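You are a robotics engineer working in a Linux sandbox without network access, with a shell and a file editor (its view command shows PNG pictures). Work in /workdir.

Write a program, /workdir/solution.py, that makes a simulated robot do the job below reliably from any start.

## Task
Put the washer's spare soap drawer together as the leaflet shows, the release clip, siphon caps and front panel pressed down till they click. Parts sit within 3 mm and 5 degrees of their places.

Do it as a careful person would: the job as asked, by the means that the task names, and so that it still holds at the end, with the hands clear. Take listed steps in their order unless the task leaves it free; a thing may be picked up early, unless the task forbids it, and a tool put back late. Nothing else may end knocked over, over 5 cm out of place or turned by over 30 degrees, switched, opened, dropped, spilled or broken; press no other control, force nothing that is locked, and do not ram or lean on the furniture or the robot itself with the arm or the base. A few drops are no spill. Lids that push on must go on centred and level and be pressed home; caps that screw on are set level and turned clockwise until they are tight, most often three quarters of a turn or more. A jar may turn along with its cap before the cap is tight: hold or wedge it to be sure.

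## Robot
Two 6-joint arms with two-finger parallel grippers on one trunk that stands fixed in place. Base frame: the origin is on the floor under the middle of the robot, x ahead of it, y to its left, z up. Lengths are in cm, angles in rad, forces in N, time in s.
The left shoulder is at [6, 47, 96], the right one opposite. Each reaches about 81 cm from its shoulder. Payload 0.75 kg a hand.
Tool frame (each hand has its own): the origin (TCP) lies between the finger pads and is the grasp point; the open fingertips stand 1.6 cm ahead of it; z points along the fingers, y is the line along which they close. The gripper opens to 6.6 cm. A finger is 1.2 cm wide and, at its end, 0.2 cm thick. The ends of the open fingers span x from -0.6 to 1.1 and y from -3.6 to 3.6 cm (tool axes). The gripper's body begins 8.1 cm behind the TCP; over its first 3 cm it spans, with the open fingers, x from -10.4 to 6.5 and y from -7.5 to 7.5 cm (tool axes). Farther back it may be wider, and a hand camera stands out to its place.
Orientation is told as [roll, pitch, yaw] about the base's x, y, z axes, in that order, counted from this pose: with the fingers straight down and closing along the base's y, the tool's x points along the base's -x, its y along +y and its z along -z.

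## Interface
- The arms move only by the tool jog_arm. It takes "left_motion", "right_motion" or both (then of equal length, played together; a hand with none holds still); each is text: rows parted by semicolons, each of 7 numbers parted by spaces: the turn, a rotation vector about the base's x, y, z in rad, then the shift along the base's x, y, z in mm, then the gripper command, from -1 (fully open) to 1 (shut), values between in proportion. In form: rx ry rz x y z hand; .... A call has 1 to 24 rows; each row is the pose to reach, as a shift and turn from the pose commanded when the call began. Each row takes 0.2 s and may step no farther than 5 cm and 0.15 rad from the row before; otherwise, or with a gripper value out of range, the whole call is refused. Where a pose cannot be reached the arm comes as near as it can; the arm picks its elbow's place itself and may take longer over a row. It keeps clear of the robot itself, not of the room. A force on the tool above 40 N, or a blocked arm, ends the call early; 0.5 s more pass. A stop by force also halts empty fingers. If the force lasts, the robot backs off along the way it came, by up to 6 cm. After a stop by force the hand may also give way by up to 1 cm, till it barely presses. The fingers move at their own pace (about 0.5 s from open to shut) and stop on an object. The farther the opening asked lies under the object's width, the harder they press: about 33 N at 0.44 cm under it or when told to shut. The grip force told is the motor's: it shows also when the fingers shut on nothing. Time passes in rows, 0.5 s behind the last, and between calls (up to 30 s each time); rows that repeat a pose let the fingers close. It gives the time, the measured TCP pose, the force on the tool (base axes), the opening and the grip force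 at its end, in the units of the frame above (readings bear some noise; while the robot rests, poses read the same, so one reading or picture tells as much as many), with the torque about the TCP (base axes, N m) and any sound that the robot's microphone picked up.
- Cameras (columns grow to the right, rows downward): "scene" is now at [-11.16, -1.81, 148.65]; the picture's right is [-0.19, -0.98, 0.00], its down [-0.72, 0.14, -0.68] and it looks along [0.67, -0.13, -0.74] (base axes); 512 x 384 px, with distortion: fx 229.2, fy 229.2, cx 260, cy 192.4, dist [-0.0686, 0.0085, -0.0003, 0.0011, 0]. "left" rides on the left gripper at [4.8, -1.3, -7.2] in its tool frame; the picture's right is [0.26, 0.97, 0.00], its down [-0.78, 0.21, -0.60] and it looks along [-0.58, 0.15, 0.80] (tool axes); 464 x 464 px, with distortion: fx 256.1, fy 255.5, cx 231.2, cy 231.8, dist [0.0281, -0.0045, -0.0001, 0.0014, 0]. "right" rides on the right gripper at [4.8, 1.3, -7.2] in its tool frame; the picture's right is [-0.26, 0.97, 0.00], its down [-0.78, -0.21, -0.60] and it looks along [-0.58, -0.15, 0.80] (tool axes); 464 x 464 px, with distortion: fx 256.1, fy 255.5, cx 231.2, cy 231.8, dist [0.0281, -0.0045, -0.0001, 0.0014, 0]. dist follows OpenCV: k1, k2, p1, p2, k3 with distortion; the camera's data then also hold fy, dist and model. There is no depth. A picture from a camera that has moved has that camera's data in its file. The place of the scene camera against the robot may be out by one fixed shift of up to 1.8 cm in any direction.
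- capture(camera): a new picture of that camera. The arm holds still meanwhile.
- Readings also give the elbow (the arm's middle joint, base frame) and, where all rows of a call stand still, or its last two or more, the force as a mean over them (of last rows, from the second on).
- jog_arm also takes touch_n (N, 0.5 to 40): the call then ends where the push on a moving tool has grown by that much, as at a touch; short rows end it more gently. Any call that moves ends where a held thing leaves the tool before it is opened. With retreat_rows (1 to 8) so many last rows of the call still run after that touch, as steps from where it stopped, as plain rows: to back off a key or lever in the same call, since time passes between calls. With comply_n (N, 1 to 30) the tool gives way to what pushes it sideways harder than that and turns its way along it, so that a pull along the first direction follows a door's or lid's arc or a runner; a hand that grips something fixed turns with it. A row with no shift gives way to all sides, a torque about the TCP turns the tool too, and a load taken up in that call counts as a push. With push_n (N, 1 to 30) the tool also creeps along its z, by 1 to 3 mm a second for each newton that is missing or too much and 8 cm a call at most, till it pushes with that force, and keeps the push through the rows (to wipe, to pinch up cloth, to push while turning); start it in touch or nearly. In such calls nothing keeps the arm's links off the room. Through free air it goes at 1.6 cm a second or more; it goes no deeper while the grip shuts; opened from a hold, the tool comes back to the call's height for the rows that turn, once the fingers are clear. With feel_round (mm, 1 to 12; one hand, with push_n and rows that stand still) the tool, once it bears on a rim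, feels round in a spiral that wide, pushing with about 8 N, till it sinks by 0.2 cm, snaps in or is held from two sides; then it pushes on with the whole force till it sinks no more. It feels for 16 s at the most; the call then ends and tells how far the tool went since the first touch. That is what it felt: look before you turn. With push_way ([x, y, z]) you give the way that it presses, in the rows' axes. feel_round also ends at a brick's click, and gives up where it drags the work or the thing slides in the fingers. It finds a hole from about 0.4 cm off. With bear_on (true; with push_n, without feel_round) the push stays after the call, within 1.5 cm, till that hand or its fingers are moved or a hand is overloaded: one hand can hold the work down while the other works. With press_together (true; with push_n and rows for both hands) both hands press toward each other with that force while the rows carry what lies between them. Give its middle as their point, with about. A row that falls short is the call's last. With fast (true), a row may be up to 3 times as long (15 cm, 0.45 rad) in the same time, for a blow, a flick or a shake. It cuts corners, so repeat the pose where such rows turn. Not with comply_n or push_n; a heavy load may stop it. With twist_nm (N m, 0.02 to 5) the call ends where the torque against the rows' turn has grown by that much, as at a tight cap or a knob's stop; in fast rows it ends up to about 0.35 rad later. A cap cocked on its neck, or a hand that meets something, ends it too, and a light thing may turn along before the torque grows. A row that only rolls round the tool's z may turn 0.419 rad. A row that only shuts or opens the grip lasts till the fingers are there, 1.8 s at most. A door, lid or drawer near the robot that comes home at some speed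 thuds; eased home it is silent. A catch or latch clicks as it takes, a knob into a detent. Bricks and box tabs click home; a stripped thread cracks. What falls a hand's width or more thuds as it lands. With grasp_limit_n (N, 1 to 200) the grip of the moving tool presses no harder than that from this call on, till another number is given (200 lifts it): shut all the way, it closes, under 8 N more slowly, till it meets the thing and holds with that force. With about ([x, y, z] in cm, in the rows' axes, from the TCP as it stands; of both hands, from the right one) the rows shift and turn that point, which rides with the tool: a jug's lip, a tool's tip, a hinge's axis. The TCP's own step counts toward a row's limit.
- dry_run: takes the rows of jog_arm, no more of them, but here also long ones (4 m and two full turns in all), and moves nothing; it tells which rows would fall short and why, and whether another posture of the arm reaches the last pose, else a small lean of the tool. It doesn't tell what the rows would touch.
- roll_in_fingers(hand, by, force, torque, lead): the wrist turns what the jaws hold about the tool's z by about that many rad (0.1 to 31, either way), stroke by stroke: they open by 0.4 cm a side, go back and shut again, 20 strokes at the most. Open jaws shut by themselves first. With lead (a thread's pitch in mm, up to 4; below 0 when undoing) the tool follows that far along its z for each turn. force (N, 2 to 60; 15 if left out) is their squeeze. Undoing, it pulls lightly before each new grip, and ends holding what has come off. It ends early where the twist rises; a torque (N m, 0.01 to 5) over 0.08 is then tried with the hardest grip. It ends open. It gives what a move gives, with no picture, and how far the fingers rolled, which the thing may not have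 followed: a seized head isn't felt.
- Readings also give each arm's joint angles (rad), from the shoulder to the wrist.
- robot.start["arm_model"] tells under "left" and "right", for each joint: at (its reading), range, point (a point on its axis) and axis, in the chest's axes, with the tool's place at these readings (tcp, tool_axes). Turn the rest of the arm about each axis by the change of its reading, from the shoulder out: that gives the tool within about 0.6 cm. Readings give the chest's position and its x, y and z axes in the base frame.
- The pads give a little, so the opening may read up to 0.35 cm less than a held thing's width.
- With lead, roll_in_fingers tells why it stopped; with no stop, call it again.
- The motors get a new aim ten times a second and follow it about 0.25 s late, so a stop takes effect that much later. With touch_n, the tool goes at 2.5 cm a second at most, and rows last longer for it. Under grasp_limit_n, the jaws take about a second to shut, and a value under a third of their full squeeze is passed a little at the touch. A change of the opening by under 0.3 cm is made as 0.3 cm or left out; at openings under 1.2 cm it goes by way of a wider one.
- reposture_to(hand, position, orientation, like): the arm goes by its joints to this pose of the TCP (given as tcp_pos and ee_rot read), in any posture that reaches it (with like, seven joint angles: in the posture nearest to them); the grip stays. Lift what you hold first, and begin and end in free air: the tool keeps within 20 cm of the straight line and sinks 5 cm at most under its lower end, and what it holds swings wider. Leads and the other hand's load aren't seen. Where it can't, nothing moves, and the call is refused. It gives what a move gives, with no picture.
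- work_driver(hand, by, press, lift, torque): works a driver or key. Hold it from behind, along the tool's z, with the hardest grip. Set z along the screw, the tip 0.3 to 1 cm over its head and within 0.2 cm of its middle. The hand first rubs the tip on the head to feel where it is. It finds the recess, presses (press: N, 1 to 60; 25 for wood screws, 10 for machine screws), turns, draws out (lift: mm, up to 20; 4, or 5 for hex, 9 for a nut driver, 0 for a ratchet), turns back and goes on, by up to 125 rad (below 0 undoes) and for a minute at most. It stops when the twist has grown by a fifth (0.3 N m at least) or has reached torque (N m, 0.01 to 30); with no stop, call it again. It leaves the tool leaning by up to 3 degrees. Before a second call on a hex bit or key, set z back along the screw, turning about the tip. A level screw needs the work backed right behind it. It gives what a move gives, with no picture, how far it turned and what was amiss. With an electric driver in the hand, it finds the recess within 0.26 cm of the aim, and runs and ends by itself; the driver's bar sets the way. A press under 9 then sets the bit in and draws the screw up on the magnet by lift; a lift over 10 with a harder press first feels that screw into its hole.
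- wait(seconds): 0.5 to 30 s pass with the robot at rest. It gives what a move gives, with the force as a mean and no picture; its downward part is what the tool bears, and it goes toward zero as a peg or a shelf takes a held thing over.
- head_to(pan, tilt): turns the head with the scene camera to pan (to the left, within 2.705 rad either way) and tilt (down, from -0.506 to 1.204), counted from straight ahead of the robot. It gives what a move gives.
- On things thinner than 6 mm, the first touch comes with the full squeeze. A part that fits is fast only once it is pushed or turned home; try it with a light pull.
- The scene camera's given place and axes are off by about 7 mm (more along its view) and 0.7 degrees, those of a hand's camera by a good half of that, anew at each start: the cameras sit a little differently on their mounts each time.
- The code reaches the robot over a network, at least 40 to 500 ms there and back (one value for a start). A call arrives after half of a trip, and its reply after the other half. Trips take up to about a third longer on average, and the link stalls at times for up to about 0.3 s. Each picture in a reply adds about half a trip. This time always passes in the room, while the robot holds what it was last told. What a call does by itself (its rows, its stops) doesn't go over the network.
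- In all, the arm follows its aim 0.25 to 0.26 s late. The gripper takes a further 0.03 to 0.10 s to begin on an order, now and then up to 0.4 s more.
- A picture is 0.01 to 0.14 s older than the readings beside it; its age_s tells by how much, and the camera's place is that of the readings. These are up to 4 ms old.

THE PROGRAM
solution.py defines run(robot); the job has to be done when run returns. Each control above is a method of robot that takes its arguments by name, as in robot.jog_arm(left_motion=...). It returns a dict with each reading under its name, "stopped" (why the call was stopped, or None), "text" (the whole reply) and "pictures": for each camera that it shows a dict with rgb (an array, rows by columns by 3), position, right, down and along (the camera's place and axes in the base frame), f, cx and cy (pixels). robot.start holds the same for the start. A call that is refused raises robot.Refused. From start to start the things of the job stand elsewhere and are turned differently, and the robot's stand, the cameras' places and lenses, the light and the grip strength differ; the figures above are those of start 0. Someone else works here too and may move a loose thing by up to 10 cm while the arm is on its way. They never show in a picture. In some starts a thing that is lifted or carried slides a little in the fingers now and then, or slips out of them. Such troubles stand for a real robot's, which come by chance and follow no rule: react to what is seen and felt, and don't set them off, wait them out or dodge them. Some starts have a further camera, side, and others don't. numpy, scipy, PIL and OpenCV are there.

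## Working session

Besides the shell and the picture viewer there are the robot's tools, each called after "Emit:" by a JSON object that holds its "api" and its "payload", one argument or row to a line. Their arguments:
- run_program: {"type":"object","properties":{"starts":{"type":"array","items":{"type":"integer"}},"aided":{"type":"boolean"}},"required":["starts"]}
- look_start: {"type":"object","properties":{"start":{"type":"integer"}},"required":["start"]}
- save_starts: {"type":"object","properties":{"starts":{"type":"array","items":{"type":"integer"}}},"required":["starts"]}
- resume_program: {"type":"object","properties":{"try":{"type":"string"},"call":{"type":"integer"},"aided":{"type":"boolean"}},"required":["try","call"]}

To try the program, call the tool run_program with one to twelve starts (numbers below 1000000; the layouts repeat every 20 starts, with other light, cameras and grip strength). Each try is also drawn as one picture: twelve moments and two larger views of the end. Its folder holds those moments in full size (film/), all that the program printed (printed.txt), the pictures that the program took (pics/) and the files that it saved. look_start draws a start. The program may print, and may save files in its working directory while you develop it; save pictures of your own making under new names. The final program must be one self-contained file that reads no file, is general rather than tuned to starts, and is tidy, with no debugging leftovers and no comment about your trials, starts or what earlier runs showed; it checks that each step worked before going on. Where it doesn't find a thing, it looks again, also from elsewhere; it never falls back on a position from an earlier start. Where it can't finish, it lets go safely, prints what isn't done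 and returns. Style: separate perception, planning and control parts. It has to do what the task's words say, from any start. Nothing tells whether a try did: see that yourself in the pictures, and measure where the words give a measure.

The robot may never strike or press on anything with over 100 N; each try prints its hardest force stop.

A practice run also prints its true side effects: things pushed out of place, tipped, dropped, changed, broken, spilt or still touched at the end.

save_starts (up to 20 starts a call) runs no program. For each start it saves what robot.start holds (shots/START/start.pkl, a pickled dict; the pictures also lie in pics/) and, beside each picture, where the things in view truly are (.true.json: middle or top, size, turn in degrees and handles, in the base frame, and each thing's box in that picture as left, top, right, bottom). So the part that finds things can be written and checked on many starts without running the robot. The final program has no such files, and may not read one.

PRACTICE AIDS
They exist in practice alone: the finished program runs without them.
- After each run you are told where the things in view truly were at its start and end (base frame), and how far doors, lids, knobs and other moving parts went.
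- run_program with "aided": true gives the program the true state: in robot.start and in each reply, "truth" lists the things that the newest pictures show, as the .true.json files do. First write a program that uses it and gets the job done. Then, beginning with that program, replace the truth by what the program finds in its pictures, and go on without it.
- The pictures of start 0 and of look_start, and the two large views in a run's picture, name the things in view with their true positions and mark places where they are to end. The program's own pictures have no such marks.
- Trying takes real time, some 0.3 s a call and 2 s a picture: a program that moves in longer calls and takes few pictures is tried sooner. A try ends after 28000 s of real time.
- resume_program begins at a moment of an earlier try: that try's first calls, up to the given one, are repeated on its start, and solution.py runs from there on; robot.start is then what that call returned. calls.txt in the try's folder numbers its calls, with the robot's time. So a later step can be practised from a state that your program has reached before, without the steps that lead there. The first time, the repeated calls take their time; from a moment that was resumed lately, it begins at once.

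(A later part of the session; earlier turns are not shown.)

```bash
cd /workdir; cat src/a_geometry.py src/b_shape.py src/c_parts.py
```

```text
import functools
import itertools

import cv2
import numpy as np
from scipy.spatial.transform import Rotation


# ======================================================================================
# Rigid motions: 4 x 4 matrices, lengths in cm
# ======================================================================================

X, Y, Z = np.eye(3)


def frame(place=(0, 0, 0), axes=None):
    pose = np.eye(4)
    pose[:3, 3] = place
    if axes is not None:
        pose[:3, :3] = axes
    return pose


def turn(vector, place=(0, 0, 0)):
    """The pose turned by a rotation vector and standing at a place."""
    return frame(place, cv2.Rodrigues(np.asarray(vector, float))[0])


def inverse(pose):
    return frame(-pose[:3, :3].T @ pose[:3, 3], pose[:3, :3].T)


def carry(pose, points):
    return np.asarray(points, float) @ pose[:3, :3].T + pose[:3, 3]


def turn_of(pose):
    return Rotation.from_matrix(pose[:3, :3]).as_rotvec()


def gap(a, b):
    """Distance and angle between two poses."""
    return np.linalg.norm(a[:3, 3] - b[:3, 3]), np.linalg.norm(turn_of(inverse(a) @ b))


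def between(a, b, share):
    """The pose that share of the straight way from a to b."""
    return frame(a[:3, 3] + share * (b - a)[:3, 3], turn(share * turn_of(b @ inverse(a)))[:3, :3] @ a[:3, :3])


def box_skin(span, spacing):
    """Points on the faces of the box (x0, x1, y0, y1, z0, z1)."""
    ends = np.reshape(span, (3, 2))
    ticks = [np.linspace(low, high, int(np.ceil((high - low) / spacing)) + 1) for low, high in ends]
    points = np.array(list(itertools.product(*ticks)))
    return points[np.isclose(points[:, :, None], ends).any(axis=(1, 2))]


def shifted(pose, by):
    return frame(by) @ pose


def heading(vector):
    return np.arctan2(vector[1], vector[0])


def wrap(angle):
    return (angle + np.pi) % (2 * np.pi) - np.pi


def unit(vectors):
    return vectors / np.maximum(np.linalg.norm(vectors, axis=-1, keepdims=True), 1e-12)


# ======================================================================================
# Shapes: unions of boxes and upright cylinders, with the edges that a camera can see
# ======================================================================================

class Shape:
    """boxes: (x0, x1, y0, y1, z0, z1); rods: (x, y, radius, z0, z1);
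    rings: circles drawn on a face, (x, y, radius, z); lines: further edges, (from, to)."""

    def __init__(self, boxes=(), rods=(), rings=(), lines=(), step=0.25, pale_tops=False):
        spans = np.sort(np.array(boxes, float).reshape(-1, 3, 2), axis=2)
        self.low, self.high = spans[:, :, 0], spans[:, :, 1]
        self.rods = np.array(rods, float).reshape(-1, 5)
        self.step = step
        rims = [(x, y, r, z) for x, y, r, z0, z1 in self.rods for z in (z0, z1)]
        found = [edge for box in zip(self.low, self.high) for edge in self._box_edges(*box, pale_tops)]
        found += [self._circle(*circle) for circle in rims + list(rings)]
        found += [self._line(*np.array(line, float)) for line in lines]
        self.points, self.tangents, self.pale = (np.concatenate(column) for column in zip(*found))
        self.span = np.c_[self.points.min(axis=0), self.points.max(axis=0)]
        self.middle = self.span.mean(axis=1)

    def _line(self, start, end, pale=(0, 0, 0)):
        count = max(1, int(np.linalg.norm(end - start) / self.step))
        points = start + np.outer((np.arange(count) + 0.5) / count, end - start)
        return points, np.tile(unit(end - start), (count, 1)), np.tile(pale, (count, 1))

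    def _circle(self, x, y, radius, z):
        angles = np.linspace(0, 2 * np.pi, max(12, int(2 * np.pi * radius / self.step)), endpoint=False)
        out = np.c_[np.cos(angles), np.sin(angles), 0 * angles]
        return (x, y, z) + radius * out, np.cross(Z, out), 0 * out

    def _box_edges(self, low, high, pale_tops):
        """The stretches of a box's edges that are outer edges of the whole shape."""
        for along, side_a, side_b in itertools.product(range(3), (-1, 1), (-1, 1)):
            a, b = [axis for axis in range(3) if axis != along]
            out_a, out_b = side_a * np.eye(3)[a], side_b * np.eye(3)[b]
            start = np.where(out_a + out_b > 0, high, low)
            end = np.where(np.arange(3) == along, high, start)
            edge = self._line(start, end, -out_a if pale_tops and out_b[2] > 0 else (0, 0, 0))
            probes = (out_a + out_b, out_a - out_b, out_b - out_a)
            free = np.all([self.distance(edge[0] + 0.02 * probe) > 0 for probe in probes], axis=0)
            yield tuple(column[free] for column in edge)

    def distance(self, points):
        """Distance of points from the solid; below zero inside."""
        beyond = np.maximum(self.low - points[:, None], points[:, None] - self.high)
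        each = [np.linalg.norm(np.maximum(beyond, 0), axis=2) + np.minimum(beyond.max(axis=2), 0)]
        for x, y, radius, z0, z1 in self.rods:
            beyond = np.c_[np.hypot(points[:, 0] - x, points[:, 1] - y) - radius,
                           np.maximum(z0 - points[:, 2], points[:, 2] - z1)]
            each.append(np.linalg.norm(np.maximum(beyond, 0), axis=1) + np.minimum(beyond.max(axis=1), 0))
        return np.column_stack(each).min(axis=1)

    def clearance(self, points, most):
        """The least distance of the points from the solid, told up to most."""
        near = np.all((points > self.span[:, 0] - most) & (points < self.span[:, 1] + most), axis=1)
        return min(most, self.distance(points[near]).min()) if near.any() else most

    def hides(self, points, eye, slack=0.02):
        """Whether the solid, shrunk by slack, lies between the eye and each point."""
        rays = points - eye
        rays[np.abs(rays) < 1e-9] = 1e-9
        ends = [(side - eye) / rays[:, None] for side in (self.low + slack, self.high - slack)]
        enter, leave = np.minimum(*ends).max(axis=2), np.maximum(*ends).min(axis=2)
        hidden = ((enter < leave) & (enter < 1) & (leave > 0)).any(axis=1)
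        for x, y, radius, z0, z1 in self.rods:
            off = eye[:2] - (x, y)
            a, b = (rays[:, :2] ** 2).sum(axis=1), rays[:, :2] @ off
            root = np.sqrt(np.maximum(b * b - a * (off @ off - (radius - slack) ** 2), 0))
            ends = [(z - eye[2]) / rays[:, 2] for z in (z0 + slack, z1 - slack)]
            enter = np.maximum((-b - root) / a, np.minimum(*ends))
            leave = np.minimum((-b + root) / a, np.maximum(*ends))
            hidden |= (enter < leave) & (enter < 1) & (leave > 0)
        return hidden

    def edges(self, eye):
        """Edge points with tangents and the way to their pale side, rods' outlines included."""
        found = [(self.points, self.tangents, self.pale)]
        for x, y, radius, z0, z1 in self.rods:
            off = eye[:2] - (x, y)
            spread = np.arccos(min(1, radius / (np.linalg.norm(off) + 1e-9)))
            for angle in heading(off) + np.array([-spread, spread]):
                foot = np.array([x + radius * np.cos(angle), y + radius * np.sin(angle), z0])
                found.append(self._line(foot, foot + (z1 - z0) * Z))
        return [np.concatenate(column) for column in zip(*found)]




# ======================================================================================
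# The kit. Each part's frame stands on its underside; x is to the drawer's right, y to its rear
# ======================================================================================

QUARTER = np.pi / 2
BOTH = (-1, 1)


class Kind:
    """A sort of part.
    twins: how many even turns about z leave it the same;
    rests: the turns that lay it on each face it can rest on, upright first;
    pinches: where the fingers may take it, as (point, closing axis, width, cost);
    presses: where it may be pressed home from above."""

    def __init__(self, colour, shape, twins, rests, pinches, presses=(), clicks=False):
        self.colour, self.shape, self.pinches, self.clicks = colour, shape, pinches, clicks
        self.presses = np.array(presses, float)
        self.twins = np.array([turn(Z * 2 * np.pi * k / twins) for k in range(twins)])
        self.rests = [self.laid(turn(rest)) for rest in rests]
        self.skin = box_skin(shape.span, 0.8)

    def laid(self, pose):
        """The part turned like this, resting on z = 0 with its middle above the origin."""
        x, y, _ = carry(pose, self.shape.middle)
        return shifted(pose, (-x, -y, -carry(pose, self.shape.points)[:, 2].min()))


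def make_body():
    lanes = ((-8.5, -8.2), (-1.2, -0.9), (3.5, 3.8), (8.2, 8.5))
    boxes = [(-8.5, 8.5, -9.65, -9.35, 0, 4.8), (-8.5, 8.5, -9.35, 10.35, 0, 0.4), (-8.2, -1.2, 10.05, 10.35, 0, 1.22),
             (-0.9, 3.5, -0.23, 0.07, 0, 3.6), (3.8, 8.2, -2.63, -2.33, 0, 3.6),
             (0.1, 2.5, 4.75, 7.95, 0, 2.6), (0.91, 1.69, 5.45, 7.25, 2.6, 3.4)]
    boxes += [(*lane, -9.35, 10.35, 0, 3.58) for lane in lanes]
    boxes += [(x, x + 0.4, y, y + 0.3, 0, 3.5) for x in (-8.2, -1.6) for y in (2.2, 4.2)]
    boxes += [(x, x + 4.4, y, y + 0.42, 0, 1.0) for x, y in ((-0.9, -8.45), (3.8, -8.45), (-0.9, -1.24), (3.8, -3.64))]
    for x in (-5.5, 5.5):
        boxes += [(x - 0.62, x + 0.62, -10.35, -10.05, 0, 4.05), (x - 0.42, x + 0.42, -10.35, -10.17, 4.05, 4.7),
                  (x - 0.18, x + 0.18, -10.05, -9.65, 0, 4.1)]
    marks = [((x, -5.65, 0.4), (x, -4.05, 0.4)) for x in (-5.245, -4.9, -4.56, -4.215)]
    shape = Shape(boxes, rings=[(1.3, -2.43, 0.48, 0.4), (6.0, -4.83, 0.48, 0.4)], lines=marks, pale_tops=True)
    pinches = [((np.mean(lane), y, 2.7), X, 0.3, 0.1 * np.hypot(np.mean(lane), y))
               for lane in lanes for y in (-6.5, -3.5, 0.8, 8.5)]
    pinches += [((x, -9.5, 4.0), Y, 0.3, 1.0) for x in (-3, 1.3)]
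    return Kind("white", shape, 1, [0 * X], pinches)


def make_gate():
    boxes = [(-3.13, 3.13, -0.15, 0.15, 0, 4.15), (-1.57, 1.57, -0.69, 0.69, 4.2, 5.5)]
    boxes += [(side * 3.13, side * 3.45, -0.79, 0.79, 0, 4.15) for side in BOTH]
    pinches = [((0, 0, 4.85), Y, 1.4, 0), ((0, 0, 4.85), X, 3.2, 0.2)]
    return Kind("orange", Shape(boxes, step=0.15), 2, [0 * X, QUARTER * X, QUARTER * Y, np.pi * X], pinches, [(0, 0, 5.6)])


def make_clip():
    pinches = [((0, 0, 1.4), X, 2.4, 0), ((0, 0, 1.4), Y, 3.2, 0.2), ((0, 0, 1.1), Z, 2.2, 0.5)]
    return Kind("red", Shape([(-1.18, 1.18, -1.58, 1.58, 0, 2.2)], step=0.1), 2,
                [0 * X, QUARTER * X, QUARTER * Y, np.pi * X], pinches, [(0, 0, 2.2)], clicks=True)


def make_insert(colour, half, tube):
    boxes = [(-2.15, 2.15, -half, half, 0, 0.3)]
    boxes += [(side * 1.84, side * 2.15, -half, half, 0, 3.8) for side in BOTH]
    boxes += [(-1.84, 1.84, side * (half - 0.31), side * half, 0, 3.8) for side in BOTH]
    shape = Shape(boxes, [(0, tube, 0.42, 0.1, 3.2)], [(0, tube, 0.2, 3.2)], step=0.15)
    pinches = [((0, y, 3.1), X, 4.3, 0.1 * abs(y)) for y in (0, 2 - half, half - 2)]
    pinches += [((0, side * (half - 0.15), 3.0), Y, 0.3, 0.8) for side in BOTH]
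    pinches += [((0, 0, 1.9), X, 4.3, 0.5)] + [((side * 1.5, 0, 1.9), Z, 3.8, 1.0) for side in BOTH]
    rests = [0 * X, np.pi * X] + [side * QUARTER * axis for side in BOTH for axis in (X, Y)]
    presses = [(0, side * (half - 0.15), 3.8) for side in BOTH] + [(side * 2.0, 0, 3.8) for side in BOTH]
    return Kind(colour, shape, 1, rests, pinches, presses)


def make_cap():
    shape = Shape(rods=[(0, 0, 0.91, 0, 4.8), (0, 0, 1.15, 2.04, 2.2)], rings=[(0, 0, 0.58, 0)], step=0.12)
    pinches = [((0, 0, 3.9), X, 1.8, 0), ((0, 0, 3.1), X, 1.8, 0.3)]
    return Kind("grey", shape, 24, [0 * X, QUARTER * X, np.pi * X], pinches, [(0, 0, 4.8)], clicks=True)


def make_panel():
    boxes = [(-9.5, 9.5, -0.7, 0.45, 0, 7.2)]
    for x, side in itertools.product((-5.5, 5.5), BOTH):
        boxes += [(x + side * 0.23, x + side * 0.97, 0.95, 1.2, 0.1, 4.6), (x + side * 0.69, x + side * 0.97, 0.45, 0.95, 0.1, 4.6)]
    pinches = [((x, -0.13, 6.2), Y, 1.2, 0.15 * abs(x)) for x in (0, -3, 3)]
    pinches += [((x, 1.1, 3.6), X, 1.95, 1.0) for x in (-5.5, 5.5)]
    return Kind("white", Shape(boxes), 1, [0 * X, np.radians(95) * X], pinches,
                [(0, -0.13, 7.2), (-5.5, -0.13, 7.2), (5.5, -0.13, 7.2)], clicks=True)


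BODY, GATE, CLIP, CAP, PANEL = make_body(), make_gate(), make_clip(), make_cap(), make_panel()
SOFTENER, BLEACH = make_insert("blue", 4.5, 2.35), make_insert("green", 3.3, 1.16)


class Seat:
    """A part's place in the body, and how far above it the part first meets its guides."""

    def __init__(self, name, kind, place, guided, needs=None):
        self.name, self.kind, self.pose, self.guided, self.needs = name, kind, frame(place), guided, needs


# The leaflet's steps, in its order.
SEATS = [Seat("detergent gate", GATE, (-4.7, 3.35, 0.4), 3.2),
         Seat("release clip", CLIP, (1.3, 6.35, 2.6), 0.9),
         Seat("softener insert", SOFTENER, (1.3, -4.8, 1.0), 3.8),
         Seat("bleach insert", BLEACH, (6.0, -6.0, 1.0), 3.8),
         Seat("softener's siphon cap", CAP, (1.3, -2.45, 1.5), 2.7, needs="softener insert"),
         Seat("bleach's siphon cap", CAP, (6.0, -4.84, 1.5), 2.7, needs="bleach insert"),
         Seat("front panel", PANEL, (0, -10.9, 0), 4.7)]
```

```bash
cd /workdir; cat src/d_view.py src/e_hand.py src/f_arm.py
```

```text
# ======================================================================================
# Perception: pictures, and fitting shapes to their edges
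# ======================================================================================

class View:
    """One picture. `pose` is the best knowledge of the camera's place in the base frame."""

    def __init__(self, picture):
        self.rgb = picture["rgb"].astype(np.float32)
        self.height, self.width = self.rgb.shape[:2]
        self.focal = np.array([picture["f"], picture.get("fy", picture["f"])])
        self.centre = np.array([picture["cx"], picture["cy"]])
        self.lens = np.array(picture.get("dist", np.zeros(5)), float)
        axes = np.array([picture["right"], picture["down"], picture["along"]]).T
        self.pose = frame(picture["position"], Rotation.from_matrix(axes).as_matrix())
        self.blocked = np.zeros((self.height, self.width), bool)
        smooth = cv2.GaussianBlur(self.rgb, (0, 0), 0.6)
        level = cv2.GaussianBlur(self.rgb.mean(axis=2), (0, 0), 8)[..., None]
        self.slopes = [cv2.Scharr(smooth, -1, *order) / 32 / (0.35 * np.sqrt(level + 10))
                       for order in ((1, 0), (0, 1))]

    def pixels(self, points):
        """Pixels of points that are given in the camera's frame."""
        flat = np.clip(points[:, :2] / np.maximum(points[:, 2:], 0.1), -1.8, 1.8)
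        k1, k2, p1, p2, k3 = self.lens
        x, y = flat.T
        r2 = x * x + y * y
        skew = np.c_[2 * p1 * x * y + p2 * (r2 + 2 * x * x), p1 * (r2 + 2 * y * y) + 2 * p2 * x * y]
        return (flat * (1 + r2 * (k1 + r2 * (k2 + r2 * k3)))[:, None] + skew) * self.focal + self.centre

    def rays(self, pixels):
        """Directions, in the camera's frame, in which pixels look."""
        matrix = np.array([[self.focal[0], 0, self.centre[0]], [0, self.focal[1], self.centre[1]], [0, 0, 1]])
        flat = cv2.undistortPoints(np.array(pixels, float).reshape(-1, 1, 2), matrix, self.lens)[:, 0]
        return np.c_[flat, np.ones(len(flat))]

    def shows(self, pixels, margin=3):
        inside = np.all((pixels > margin) & (pixels < np.array([self.width, self.height]) - 1 - margin), axis=1)
        cells = np.round(pixels * inside[:, None]).astype(int)
        return inside & ~self.blocked[cells[:, 1], cells[:, 0]]

    def sample(self, image, pixels, mode=cv2.INTER_LINEAR):
        return cv2.remap(image, pixels.astype(np.float32), None, mode, borderMode=cv2.BORDER_REPLICATE)

    def edge_peaks(self, pixels, normals, signs, reach, keep=4):
        """The strongest edges across each pixel, as offsets and as weights from 0 to 1.
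        Where a sign is given, only edges that get paler that way count."""
        steps = np.arange(-reach - 1, reach + 2)
        along = np.c_[-normals[:, 1], normals[:, 0]]
        grid = pixels[:, None] + steps[:, None] * normals[:, None]
        gx, gy = (sum(self.sample(slope, grid + side * along[:, None], cv2.INTER_CUBIC) for side in (-1.3, 0, 1.3)) / 3
                  for slope in self.slopes)
        across = gx * normals[:, :1, None] + gy * normals[:, 1:, None]
        askew = np.linalg.norm(gx * along[:, :1, None] + gy * along[:, 1:, None], axis=2)
        signed = across @ (1.0, 0.35, 0.35) * signs[:, None]
        strength = np.where(signs[:, None] == 0, np.linalg.norm(across, axis=2), signed)
        before, here, after = strength[:, :-2], strength[:, 1:-1], strength[:, 2:]
        offsets = steps[1:-1] + 0.5 * (before - after) / np.minimum(before + after - 2 * here, -1e-6)
        clean = np.where((here > before) & (here >= after), np.maximum(here - askew[:, 1:-1], 0), 0)
        best = np.argsort(-clean, axis=1)[:, :keep]
        clean = np.take_along_axis(clean, best, 1)
        return np.where(clean > 0, np.take_along_axis(offsets, best, 1), 0), clean ** 2 / (clean ** 2 + 1.5 ** 2)


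def seen_edges(view, shape, pose, others=()):
    """The edge points of a shape that a view shows: their places in the base frame, their
    pixels, normals in the picture, signs, and each pixel's move along its normal per cm."""
    to_camera = inverse(view.pose) @ pose
    eye = inverse(to_camera)[:3, 3]
    points, tangents, pale = shape.edges(eye)
    near = carry(to_camera, points)
    pixels = view.pixels(near)
    keep = np.flatnonzero((near[:, 2] > 1) & view.shows(pixels))
    keep = keep[~shape.hides(points[keep], eye)]
    for other, other_pose in others:
        to_other = inverse(other_pose) @ pose
        keep = keep[~other.hides(carry(to_other, points[keep]), carry(to_other, eye), slack=-0.08)]
    near, pixels = near[keep], pixels[keep]
    moves = np.stack([view.pixels(near + 0.01 * axis) - pixels for axis in np.eye(3)], axis=2) / 0.01
    along = np.einsum("nij,nj->ni", moves, tangents[keep] @ to_camera[:3, :3].T)
    normals = unit(np.c_[-along[:, 1], along[:, 0]])
    rates = np.einsum("ni,nij->nj", normals, moves) @ view.pose[:3, :3].T
    signs = np.sign(np.einsum("nj,nj->n", rates, pale[keep] @ pose[:3, :3].T))
    return carry(pose, points[keep]), pixels, normals, signs, rates


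class Fit:
    """A fitted pose, the share of its edge points that lie on an edge, and how many do."""

    def __init__(self, pose, share=0.0, count=0.0):
        self.pose, self.share, self.count = pose, share, count


def fit_shape(views, shape, start, leeway, about=None, others=(), reaches=(8, 4, 2, 2)):
    """Moves a shape from its start pose onto the edges in the views. leeway: how far it is
    expected to turn about and shift along the axes of the frame `about` (its own, if none)."""
    about = start if about is None else about
    prior = np.diag(1 / np.square(leeway))
    change, result = np.zeros(6), Fit(start)
    for reach in reaches:
        rows, offsets, weights = [], [], []
        for view in views:
            points, pixels, normals, signs, rates = seen_edges(view, shape, result.pose, others)
            if len(points):
                local = rates @ about[:3, :3]
                rows.append(np.c_[np.cross(carry(inverse(about), points) - change[3:], local), local])
                for pile, new in zip((offsets, weights), view.edge_peaks(pixels, normals, signs, reach)):
                    pile.append(new)
        if sum(map(len, rows)) < 8:
            return Fit(start)
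        rows, offsets, weights = map(np.concatenate, (rows, offsets, weights))
        step = np.zeros(6)
        for width in np.geomspace(0.6 * reach, max(0.6, 0.2 * reach), 8):
            match = weights * np.exp(-0.5 * ((offsets - (rows @ step)[:, None]) / width) ** 2)
            match /= (match.sum(axis=1, keepdims=True) + 0.25) * (2 * width) ** 2
            step = np.linalg.solve(rows.T * match.sum(axis=1) @ rows + prior,
                                   rows.T @ (match * offsets).sum(axis=1) - prior @ change)
        change = np.r_[turn_of(turn(step[:3]) @ turn(change[:3])), change[3:] + step[3:]]
        on_edge = (weights * np.exp(-0.5 * ((offsets - (rows @ step)[:, None]) / 0.8) ** 2)).max(axis=1)
        result = Fit(about @ turn(change[:3], change[3:]) @ inverse(about) @ start, on_edge.mean(), on_edge.sum())
    return result


# ======================================================================================
# Perception: the fingers in the hand's own picture
# ======================================================================================

# Straight edges of the finger on the tool's +y side, y counted from its tip's inner edge.
FINGER_EDGES = np.array([
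    [(-0.221, 0.01, 1.748), (0.790, 0.01, 1.748)], [(-0.221, 0.01, 1.748), (-2.601, 0.649, -5)],
    [(0.790, 0.01, 1.748), (1.669, 0.533, -3)], [(0.753, 0.252, 1.748), (1.740, 2.209, -3)],
    [(0.163, 0.18, -0.055), (-1.579, 0.649, -5)], [(0.163, 0.18, -0.055), (0.753, 0.46, -3)]])
# Cross-sections of that finger: z, then its spans in x and in y.
FINGER_SECTIONS = np.array([(1.75, -0.22, 0.79, 0.0, 0.26), (-3.0, -1.9, 1.75, 0.45, 2.25),
                            (-4.2, -2.4, 2.3, 0.55, 2.9), (-6.0, -3.0, 3.3, 0.7, 3.6)])


def finger_corners(opening, side):
    """Corners of a finger's cross-sections in the tool frame."""
    return np.array([[(x, side * (y + opening / 2), z) for x in (x0, x1) for y in (y0, y1)]
                     for z, x0, x1, y0, y1 in FINGER_SECTIONS])


def finger_mask(view, mount, opening):
    mask = np.zeros((view.height, view.width), np.uint8)
    for side in (-1, 1):
        corners = finger_corners(opening, side)
        for near, far in zip(corners, corners[1:]):
            points = np.concatenate([near + share * (far - near) for share in np.linspace(0, 1, 6)])
            outline = cv2.convexHull(np.round(view.pixels(carry(inverse(mount), points))).astype(np.int32))
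            cv2.fillConvexPoly(mask, outline, 1)
    return cv2.dilate(mask, cv2.getStructuringElement(cv2.MORPH_ELLIPSE, (9, 9))) > 0


def find_mount(pictures, opening, nominal):
    """The camera's true pose in the tool frame, from where the open fingers appear."""
    fingers = Shape(lines=[(edge + opening / 2 * Y) * (1, side, 1) for side in (-1, 1) for edge in FINGER_EDGES],
                    step=0.1)
    views = [View(picture) for picture in pictures]
    for view in views:
        view.pose = nominal
    leeway = [0.005] * 3 + [0.3] * 3
    sideways = (-0.8, -0.4, 0, 0.4, 0.8)
    tries = [fit_shape(views[:1], fingers, frame(nominal[:3, :3] @ off), leeway, nominal, reaches=(10, 6, 3, 2))
             for off in itertools.product(sideways, sideways, (-0.7, 0, 0.7))]
    best = max(tries, key=lambda fit: fit.count)
    best = fit_shape(views, fingers, best.pose, leeway, nominal, reaches=(3, 2, 2))
    return Fit(inverse(best.pose) @ nominal, best.share, best.count)




# ======================================================================================
# The arms' kinematics. Angles: waist, shoulder, elbow, forearm roll, wrist pitch, wrist roll
# ======================================================================================

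SIDES = ("left", "right")
SHOULDER = {"left": np.array([6.0, 47, 96]), "right": np.array([6.0, -47, 96])}
UPPER_ARM, FOREARM, HAND = np.array([5.955, 0, 30]), 30.0, 19.97
JOINT_AXES = np.array([Z, Y, Y, Z, Y, Z])
JOINT_STEPS = np.array([0 * Z, 0 * Z, UPPER_ARM, FOREARM * Z, 0 * Z, 0 * Z])
FINGERS_DOWN = np.diag([-1.0, 1, -1])


def joint_frames(side, angles):
    """The frame of each joint, and last that of the tool."""
    frames = [frame(SHOULDER[side])]
    for axis, step, angle in zip(JOINT_AXES, JOINT_STEPS, angles):
        frames.append(frames[-1] @ turn(axis * angle, step))
    return np.array(frames[1:] + [frames[-1] @ frame(HAND * Z)])


def tool_pose(side, angles):
    return joint_frames(side, angles)[-1]


def jacobian(frames, point):
    """Turn of the tool and shift of a point that rides on it, per radian of each joint."""
    axes = np.einsum("nij,nj->ni", frames[:6, :3, :3], JOINT_AXES)
    return np.c_[axes, np.cross(axes, point - frames[:6, :3, 3])].T


def joint_angles(side, poses):
    """Angles, elbow up and wrist bent down, for one or many tool poses; NaN out of reach."""
    axes = poses[..., :3, :3]
    x, y, z = np.moveaxis(poses[..., :3, 3] - HAND * axes[..., 2] - SHOULDER[side], -1, 0)
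    upper, crook = np.linalg.norm(UPPER_ARM), np.arctan2(UPPER_ARM[0], UPPER_ARM[2])
    cosine = (x * x + y * y + z * z - upper ** 2 - FOREARM ** 2) / (2 * upper * FOREARM)
    bend = np.arccos(np.where(np.abs(cosine) <= 1, cosine, np.nan))
    waist = np.arctan2(y, x)
    lean = np.arctan2(np.hypot(x, y), z) - np.arctan2(FOREARM * np.sin(bend), upper + FOREARM * np.cos(bend))
    out = np.stack([np.cos(waist), np.sin(waist), 0 * x], axis=-1)
    cos, sin = np.cos(lean + bend)[..., None], np.sin(lean + bend)[..., None]
    wrist = np.stack([cos * out - sin * Z, np.cross(Z, out), sin * out + cos * Z], axis=-2) @ axes
    return np.stack([waist, lean - crook, bend + crook, np.arctan2(wrist[..., 1, 2], wrist[..., 0, 2]),
                     np.arccos(np.clip(wrist[..., 2, 2], -1, 1)),
                     np.arctan2(wrist[..., 2, 1], -wrist[..., 2, 0])], axis=-1)


def mirror(side):
    """The signs with which the robot tells these angles."""
    return np.array([-1, 1, 1, -1, 1, -1] if side == "left" else [1] * 6)


def read_angles(side, reply):
    return np.delete(reply[side + "_joint angles"], 2) * mirror(side)


def read_pose(side, reply):
    axes = Rotation.from_euler("xyz", reply[side + "_ee_rot"]).as_matrix() @ FINGERS_DOWN
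    return frame(reply[side + "_tcp_pos"], axes)


GIVEN_MOUNT = {"left": turn((-0.5438, -0.4188, 1.2641), (4.83, -1.28, -7.25)),
               "right": turn((-0.4482, -0.5818, 1.7594), (4.83, 1.28, -7.25))}


class ArmModel:
    """Where a hand truly is at given joint readings. Its errors are: the six joints' zeros,
    the turn and shift of the arm's foot, and the turn and shift of the hand on its wrist."""

    SPREAD = np.array([0.04] * 6 + [0.007] * 3 + [0.5] * 3 + [0.004] * 3 + [0.1] * 3)

    def __init__(self, side, mount, errors=np.zeros(18)):
        self.side, self.mount, self.errors = side, mount, errors
        self.zeros = errors[:6]
        self.foot = turn(errors[6:9], errors[9:12] + SHOULDER[side]) @ frame(-SHOULDER[side])
        self.wrist = turn(errors[12:15], errors[15:])

    def frames(self, angles):
        return self.foot @ joint_frames(self.side, angles + self.zeros)

    def tool(self, angles):
        return self.frames(angles)[-1] @ self.wrist

    def camera(self, angles):
        return self.tool(angles) @ self.mount

    def angles(self, poses):
        return joint_angles(self.side, inverse(self.foot) @ poses @ inverse(self.wrist)) - self.zeros


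def calibrate(models, sightings, table):
    """Fits the arms' errors, the table's height and the body's places on it to sightings:
    (side, joint angles, the body's pose in the camera's frame, a label for its place).
    Returns the arms' models, the table's height and the body's pose for each label."""
    places = {label: models[side].camera(angles) @ seen for side, angles, seen, label in sightings}
    start = np.concatenate([models[side].errors for side in SIDES] + [[table]] +
                           [(*pose[:2, 3], heading(pose[:3, 0])) for pose in places.values()])
    expected = np.r_[np.zeros(36), start[36:]]
    spread = np.r_[ArmModel.SPREAD, ArmModel.SPREAD, 3, np.full(3 * len(places), 10)]

    def unpack(values):
        arms = {side: ArmModel(side, models[side].mount, errors) for side, errors in zip(SIDES, values[:36].reshape(2, -1))}
        poses = [turn(Z * yaw, (x, y, values[36])) for x, y, yaw in values[37:].reshape(-1, 3)]
        return arms, values[36], dict(zip(places, poses))

    def misfit(values):
        arms, _, poses = unpack(values)
        errors = [inverse(poses[label]) @ arms[side].camera(angles) @ seen for side, angles, seen, label in sightings]
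        return np.ravel([np.r_[cv2.Rodrigues(error[:3, :3])[0][:, 0] / 0.0025, error[:3, 3] / 0.04] for error in errors])

    values, prior = start, np.diag(spread ** -2.0)
    for _ in range(3):
        now = misfit(values)
        slopes = np.array([(misfit(values + 1e-4 * nudge) - now) / 1e-4 for nudge in np.eye(len(values))]).T
        weights = np.ones(len(now))
        for _ in range(6):
            step = np.linalg.solve(slopes.T * weights @ slopes + prior, prior @ (expected - values) - slopes.T @ (weights * now))
            weights = np.repeat(1 / (1 + np.mean((now + slopes @ step).reshape(-1, 6) ** 2, axis=1) / 4), 6)
        values = values + step
    return unpack(values)
```

```bash
cd /workdir; cat src/h_plan.py
```

```text
# ======================================================================================
# Planning: what stands where, and the room that a hand needs
# ======================================================================================

PINCH = np.array([0.28, 0, 1.25])      # the point of the tool that is brought onto a pinch
TIP = np.array([0.28, 0, 1.75])        # the end of the shut fingers
WIDEST = 6.6
PALM = np.concatenate([box_skin(box, 1.5) for box in (
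    (-4.5, 4.0, -7.5, 7.5, -15, -8.1), (3.0, 6.5, -3.5, 3.5, -11, -6.8), (-10.4, -4.5, -3.2, 3.2, -14, -8.1))])


@functools.lru_cache(maxsize=None)
def hand_points(opening):
    """Points on the outside of a hand, in the tool frame."""
    points = [PALM]
    for z in (1.75, 1.5, 1.25, 1.0, 0.7, 0.4, 0, -0.5, -1, -1.6, -2.3, -3, -3.8, -4.6, -5.5, -6.4, -7.3):
        x0, x1, y0, y1 = (np.interp(-z, -FINGER_SECTIONS[:, 0], column) for column in FINGER_SECTIONS[:, 1:].T)
        points.append([(x, side * (y + opening / 2), z)
                       for x in np.linspace(x0, x1, 4) for y in (y0, y1) for side in BOTH])
    return np.concatenate(points)


class Thing:
    """A part of the kit: its pose (None while it is not found) and its seat once it is in it."""

    def __init__(self, name, kind):
        self.name, self.kind = name, kind
        self.pose = self.seat = None

    @property
    def middle(self):
        return carry(self.pose, self.kind.shape.middle)


class World:
    def __init__(self):
        self.table = 74.0
        self.body = Thing("drawer body", BODY)
        self.parts = [Thing("siphon cap" if seat.kind is CAP else seat.name, seat.kind) for seat in SEATS]
        self.things = [self.body] + self.parts
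        self.clutter = Shape([(15, 95, -60, 60, 70, self.table + 9)], step=5)
        self.leaflet = 64.0
        self.ground = None

    def solids(self, without=()):
        return [(thing.kind.shape, thing.pose) for thing in self.things
                if thing.pose is not None and thing not in without]

    def move_body(self, pose):
        """Takes a new pose of the body, and with it of all that sits in it."""
        for part in self.parts:
            if part.seat:
                part.pose = pose @ inverse(self.body.pose) @ part.pose
        self.body.pose = pose

    def clearance(self, points, without=(), most=2.5):
        """How near points come to the things, the clutter and the leaning leaflet."""
        least = min(most, np.min(0.9 * (self.leaflet - points[:, 0]) + 0.33 * (points[:, 2] - self.table)))
        points = points[points[:, 2] < self.table + 14]
        for shape, pose in self.solids(without) + [(self.clutter, np.eye(4))]:
            least = min(least, shape.clearance(carry(inverse(pose), points), max(least, 0)))
        return least

    def headroom(self, points):
        return points[:, 2].min() - self.table

    def room(self, points, without=()):
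        """How much bare table there is round each point (x, y)."""
        room = self.ground.room(points)
        for shape, pose in self.solids(without):
            corners = carry(pose, list(itertools.product(*shape.span)))[:, :2]
            centre, size, angle = cv2.minAreaRect(corners.astype(np.float32))
            beyond = np.abs((points - centre) @ turn(Z * np.radians(angle))[:2, :2]) - np.array(size) / 2
            room = np.minimum(room, np.linalg.norm(np.maximum(beyond, 0), axis=-1))
        return room


def excess(value):
    return np.maximum(value, 0)


def strain(angles):
    """How awkward postures are; infinite where they come too near a joint's end."""
    _, shoulder, elbow, forearm, pitch, roll = np.moveaxis(angles, -1, 0)
    most_pitch = 2.05 - 0.5 * np.sqrt(excess(-np.cos(roll)))
    possible = ((-1.0 < shoulder) & (shoulder < 1.14) & (0.45 < elbow) & (elbow < 2.6) & (np.abs(forearm) < 2.5)
                & (0.25 < pitch) & (pitch < most_pitch) & (np.abs(roll) < 2.9))
    cost = (4 * excess(0.95 - elbow) ** 2 + 20 * excess(shoulder - 1.0) ** 2 + 0.15 * forearm ** 2
            + 4 * excess(0.6 - pitch) ** 2 + excess(np.abs(roll) - 2.4) ** 2)
    return np.where(possible, cost, np.inf)


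def tilt(poses):
    """How far the fingers lean from straight down."""
    return np.arccos(np.clip(-poses[..., 2, 2], -1, 1))


def arched_path(world, model, start, goal, points, without=()):
    """Joint angles from start to goal, lifted at the shoulder so that the points that ride
    on the tool pass over everything. None if they cannot."""
    swing = np.abs(goal - start) @ (25, 25, 20, 10, 11, 7)
    line = np.linspace(start, goal, int(swing) + 3)
    up = np.array([0, -1, 0, 0, 0, 0])

    def lift_needed(angles):
        for lift in np.arange(0, 0.6, 0.025):
            there = carry(model.tool(angles + lift * up), points)
            if world.headroom(there) > 1.2 and world.clearance(there, without, 1.9) > 1.8:
                return lift
        return np.inf

    lifts = np.array([lift_needed(angles) for angles in line])
    if np.isinf(lifts).any():
        return None
    lifts = np.minimum(np.maximum.accumulate(lifts), np.maximum.accumulate(lifts[::-1])[::-1])
    places = np.arange(len(lifts))
    lifts = np.max(lifts - 0.015 * excess(np.abs(places[:, None] - places) - 2), axis=1)
    return np.concatenate([[start], line + lifts[:, None] * up, [goal]])


# ======================================================================================
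# Planning: where to look from
# ======================================================================================

def viewpoints(model, target, distance, elevations):
    """Postures, with their strain, in which the hand's camera looks at the target."""
    turns = np.arange(0, 2 * np.pi, np.pi / 8)
    eulers = [(azimuth, QUARTER + elevation, roll) for azimuth in turns for elevation in elevations for roll in turns]
    cameras = np.tile(np.eye(4), (len(eulers), 1, 1))
    cameras[:, :3, :3] = Rotation.from_euler("ZYZ", eulers).as_matrix()
    cameras[:, :3, 3] = target - distance * cameras[:, :3, 2]
    tools = cameras @ inverse(model.mount)
    angles = model.angles(tools)
    cost = strain(angles) + excess(tilt(tools) - 0.9) * 3
    return angles[np.isfinite(cost)], cost[np.isfinite(cost)]


def choose_viewpoint(world, model, target, distance, near, unlike=(), elevations=(0.9, 1.15, 1.4), without=()):
    """A free posture with a clear sight of the target, not far from the posture `near`, and
    looking otherwise than the camera poses `unlike`. None if there is none."""
    angles, cost = viewpoints(model, target, distance, elevations)
    cameras = np.array([model.camera(posture) for posture in angles]).reshape(-1, 4, 4)
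    cost = cost + 0.25 * np.abs(angles - near) @ (1, 1, 1, 1, 1, 0.7)
    for other in unlike:
        cost += 2 * np.exp(-np.sum((cameras[:, :3, 2] - other[:3, 2]) ** 2, axis=1) / 0.25)
        cost += 2 * np.exp(-np.sum((cameras[:, :3, :3] - other[:3, :3]) ** 2, axis=(1, 2)) / 1.5)
    for index in np.argsort(cost):
        hand = carry(model.tool(angles[index]), hand_points(WIDEST))
        sight = np.linspace(target, cameras[index, :3, 3], 30)[3:]
        if world.headroom(hand) > 2 and world.clearance(hand) > 2 and (
                world.ground is None or world.clearance(sight, without) > 0.8):
            return angles[index]
    return None


# ======================================================================================
# Planning: grasps, and chains of them by way of the table
# ======================================================================================

HOVER = 3.5          # how far above a grasp the hand stops to look
REGRASP = 2.0        # the cost of setting a part down and taking it anew


class Grasp:
    """The tool's pose in a part's frame, with the opening for letting go."""

    def __init__(self, pose, width, cost):
        self.pose, self.width, self.cost = pose, width, cost
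        self.loose = round(max(width + 0.7, 1.3), 2)


@functools.lru_cache(maxsize=None)
def grasps_of(kind):
    grasps = []
    for point, axis, width, cost in kind.pinches:
        for side, angle in itertools.product(BOTH[:1] if len(kind.twins) > 1 else BOTH, np.radians(range(0, 360, 10))):
            along = turn(axis * angle)[:3, :3] @ (X if axis[2] else -Z)
            axes = np.array([np.cross(side * axis, along), side * axis, along]).T
            grasp = Grasp(frame(point - axes @ PINCH, axes), width, cost)
            if kind.shape.clearance(carry(grasp.pose, hand_points(grasp.loose)), 1) > 0.08:
                grasps.append(grasp)
    return grasps


class Hold:
    """One hand holding a part that stands at a pose: how wide it may open there, how far
    above that pose it must let go, and the cost of it all."""

    def __init__(self, side, grasp, pose, twin, cost):
        self.side, self.grasp, self.pose, self.twin, self.cost = side, grasp, pose, twin, cost
        self.tool = pose @ twin @ grasp.pose
        self.opening, self.drop = grasp.loose, 0.0


def check_on_table(world, model, thing, hold):
    """Completes a hold on a part that stands free, with the cost of what is in its way."""
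    if not np.isfinite(strain(model.angles(shifted(hold.tool, HOVER * Z)))):
        return np.inf
    best = np.inf
    for play in (2.4, 1.5, 1.0):
        opening = round(min(WIDEST, max(1.3, hold.grasp.width + play)), 2)
        hand = carry(hold.tool, hand_points(opening))
        own = thing.kind.shape.clearance(carry(hold.grasp.pose, hand_points(opening)), 1)
        gaps = [world.clearance(hand + lift * Z, [thing], 1.5) for lift in (0, 1.5)]
        if min(gaps) > 0.3 and own > 0.25 and world.headroom(hand) > 0.2 and world.headroom(hand[:len(PALM)]) > 0.8:
            cost = (1.5 - min(gaps)) ** 2 + 0.4 * (2.4 - play) ** 2
            if cost < best:
                best, hold.opening = cost, opening
        if best < 0.3:
            break
    return best


def check_at_seat(world, model, thing, hold, seat):
    """Completes a hold on a part in its seat, with the cost of letting go early."""
    if not np.isfinite(strain(model.angles(shifted(hold.tool, (seat.guided + 2.5) * Z)))):
        return np.inf
    hand = carry(hold.tool, hand_points(hold.grasp.loose))
    for hold.drop in np.arange(0, max(0.1, min(seat.guided - 1.5, 2.0)), 0.25):
        if min(world.clearance(hand + (hold.drop + lift) * Z, [thing], 1) for lift in (0, 0.6, 1.5)) > 0.15:
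            palm = world.clearance(hand[:len(PALM)] + hold.drop * Z, [thing], 1.5)
            if palm > 0.6 and world.headroom(hand) + hold.drop > 0.8:
                return 0.7 * hold.drop + (1.5 - palm) + (1.0 if hold.drop and seat.kind.clicks else 0)
    return np.inf


def parking_places(world, thing, rests, keep_out=None):
    """Poses on bare table at which a part may be set down, and their costs."""
    spots = np.array(list(itertools.product(np.arange(24, 62, 2.5), np.arange(-35, 40, 2.5))))
    poses, costs = [], []
    for rest in rests:
        round_foot = len(thing.kind.twins) > 2 and abs(rest[2, 2]) > 0.9
        for yaw in np.radians(range(0, 1 if round_foot else 360, 15)):
            laid = turn(Z * yaw) @ rest
            foot = spots[:, None] + carry(laid, box_skin(thing.kind.shape.span, 3.0))[:, :2]
            room = world.room(foot, [thing]).min(axis=1)
            if keep_out is not None:
                room = np.minimum(room, keep_out(foot).min(axis=1))
            cost = 0.08 * excess(5 - room) ** 2 + 0.012 * np.linalg.norm(spots - thing.middle[:2], axis=1)
            left = room > 1.5
            for _ in range(30 if round_foot else 10):
                if left.any():
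                    best = np.flatnonzero(left)[np.argmin(cost[left])]
                    left &= np.linalg.norm(spots - spots[best], axis=1) > (3 if round_foot else 6)
                    poses.append(shifted(laid, (*spots[best], world.table)))
                    costs.append(cost[best])
    return poses, costs


class Transfer:
    """Finds the cheapest chain of holds that takes a part to a seat or, without one, to bare
    table outside keep_out. Holds are checked against the things only when a chain uses them."""

    def __init__(self, world, models, thing, seat=None, keep_out=None, shunned=()):
        self.world, self.models, self.thing, self.seat = world, models, thing, seat
        kind = thing.kind
        self.grasps = grasps_of(kind)
        lying = [rest for rest in kind.rests[1:] if rest[2, 2] > thing.pose[2, 2] - 0.3]
        parks, costs = parking_places(world, thing, kind.rests[:1] + lying, keep_out)
        self.poses = [thing.pose] + ([world.body.pose @ seat.pose] if seat else []) + parks
        self.place_cost = np.r_[np.zeros(len(self.poses) - len(parks)), costs]
        self.goals = [1] if seat else list(range(1, len(self.poses)))
        self._list_holds(shunned)
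        self.checked = {}

    def _list_holds(self, shunned):
        twins = self.thing.kind.twins
        offsets = twins[:, None] @ np.array([grasp.pose for grasp in self.grasps])
        own_cost = np.array([grasp.cost for grasp in self.grasps])
        table = []
        for node, pose in enumerate(self.poses):
            tools = pose @ offsets
            slant = np.abs(tools[..., 2, 1])
            twin, grasp = np.nonzero((tilt(tools) < 1.15) & (slant < max(0.12, slant.min() + 0.15) if node == 0 else
                                                             (tilt(tools) < 1.15) & (slant < 0.12)))
            tools = tools[twin, grasp]
            at_seat = node == 1 and self.seat is not None
            cost = (2.2 if at_seat else 0.8) * tilt(tools) ** 2 + own_cost[grasp] * (1 if at_seat else 0.4)
            for number, side in enumerate(SIDES):
                total = cost + strain(self.models[side].angles(tools)) * (1.5 if at_seat else 1)
                total += [2.0 * shunned.count((side, self.grasps[index])) for index in grasp] if node == 0 else 0
                table.append(np.c_[0 * twin + node, 0 * twin + number, twin, grasp, total][np.isfinite(total)])
        table = np.concatenate(table)
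        self.node, self.side, self.twin, self.grasp = table[:, :4].T.astype(int)
        self.cost, self.carrier = table[:, 4], self.side * len(self.grasps) + self.grasp

    def _check(self, entry):
        node, side = self.node[entry], SIDES[self.side[entry]]
        hold = Hold(side, self.grasps[self.grasp[entry]], self.poses[node], self.thing.kind.twins[self.twin[entry]], 0)
        if node == 1 and self.seat:
            self.cost[entry] += check_at_seat(self.world, self.models[side], self.thing, hold, self.seat)
        else:
            self.cost[entry] += check_on_table(self.world, self.models[side], self.thing, hold)
        hold.cost = self.cost[entry]
        self.checked[entry] = hold

    def _cheapest(self):
        """The entries of the cheapest chain as far as is known, and its cost."""
        to_go = np.full(len(self.poses), np.inf)
        to_go[self.goals] = self.place_cost[self.goals]
        layers = []
        for _ in range(4):
            placing = self.cost + to_go[self.node]
            carrying = np.full(2 * len(self.grasps), np.inf)
            np.minimum.at(carrying, self.carrier, placing)
            taking = self.cost + carrying[self.carrier]
            layers.append((placing, taking))
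            to_go = np.full(len(self.poses), np.inf)
            np.minimum.at(to_go, self.node, taking + REGRASP + self.place_cost[self.node])
            to_go[:2] = np.inf
        totals = [np.min(taking[self.node == 0], initial=np.inf) for _, taking in layers]
        chain, node = [], 0
        for placing, taking in layers[np.argmin(totals)::-1] if np.isfinite(min(totals)) else []:
            chain.append(np.argmin(np.where(self.node == node, taking, np.inf)))
            chain.append(np.argmin(np.where(self.carrier == self.carrier[chain[-1]], placing, np.inf)))
            node = self.node[chain[-1]]
        return chain, min(totals)

    def plan(self):
        """The holds, by turns for taking and for placing, and their whole cost."""
        for _ in range(600):
            chain, cost = self._cheapest()
            unchecked = [entry for entry in chain if entry not in self.checked]
            if not unchecked:
                return [self.checked[entry] for entry in chain], cost
            for entry in unchecked:
                self._check(entry)
        return [], np.inf
```

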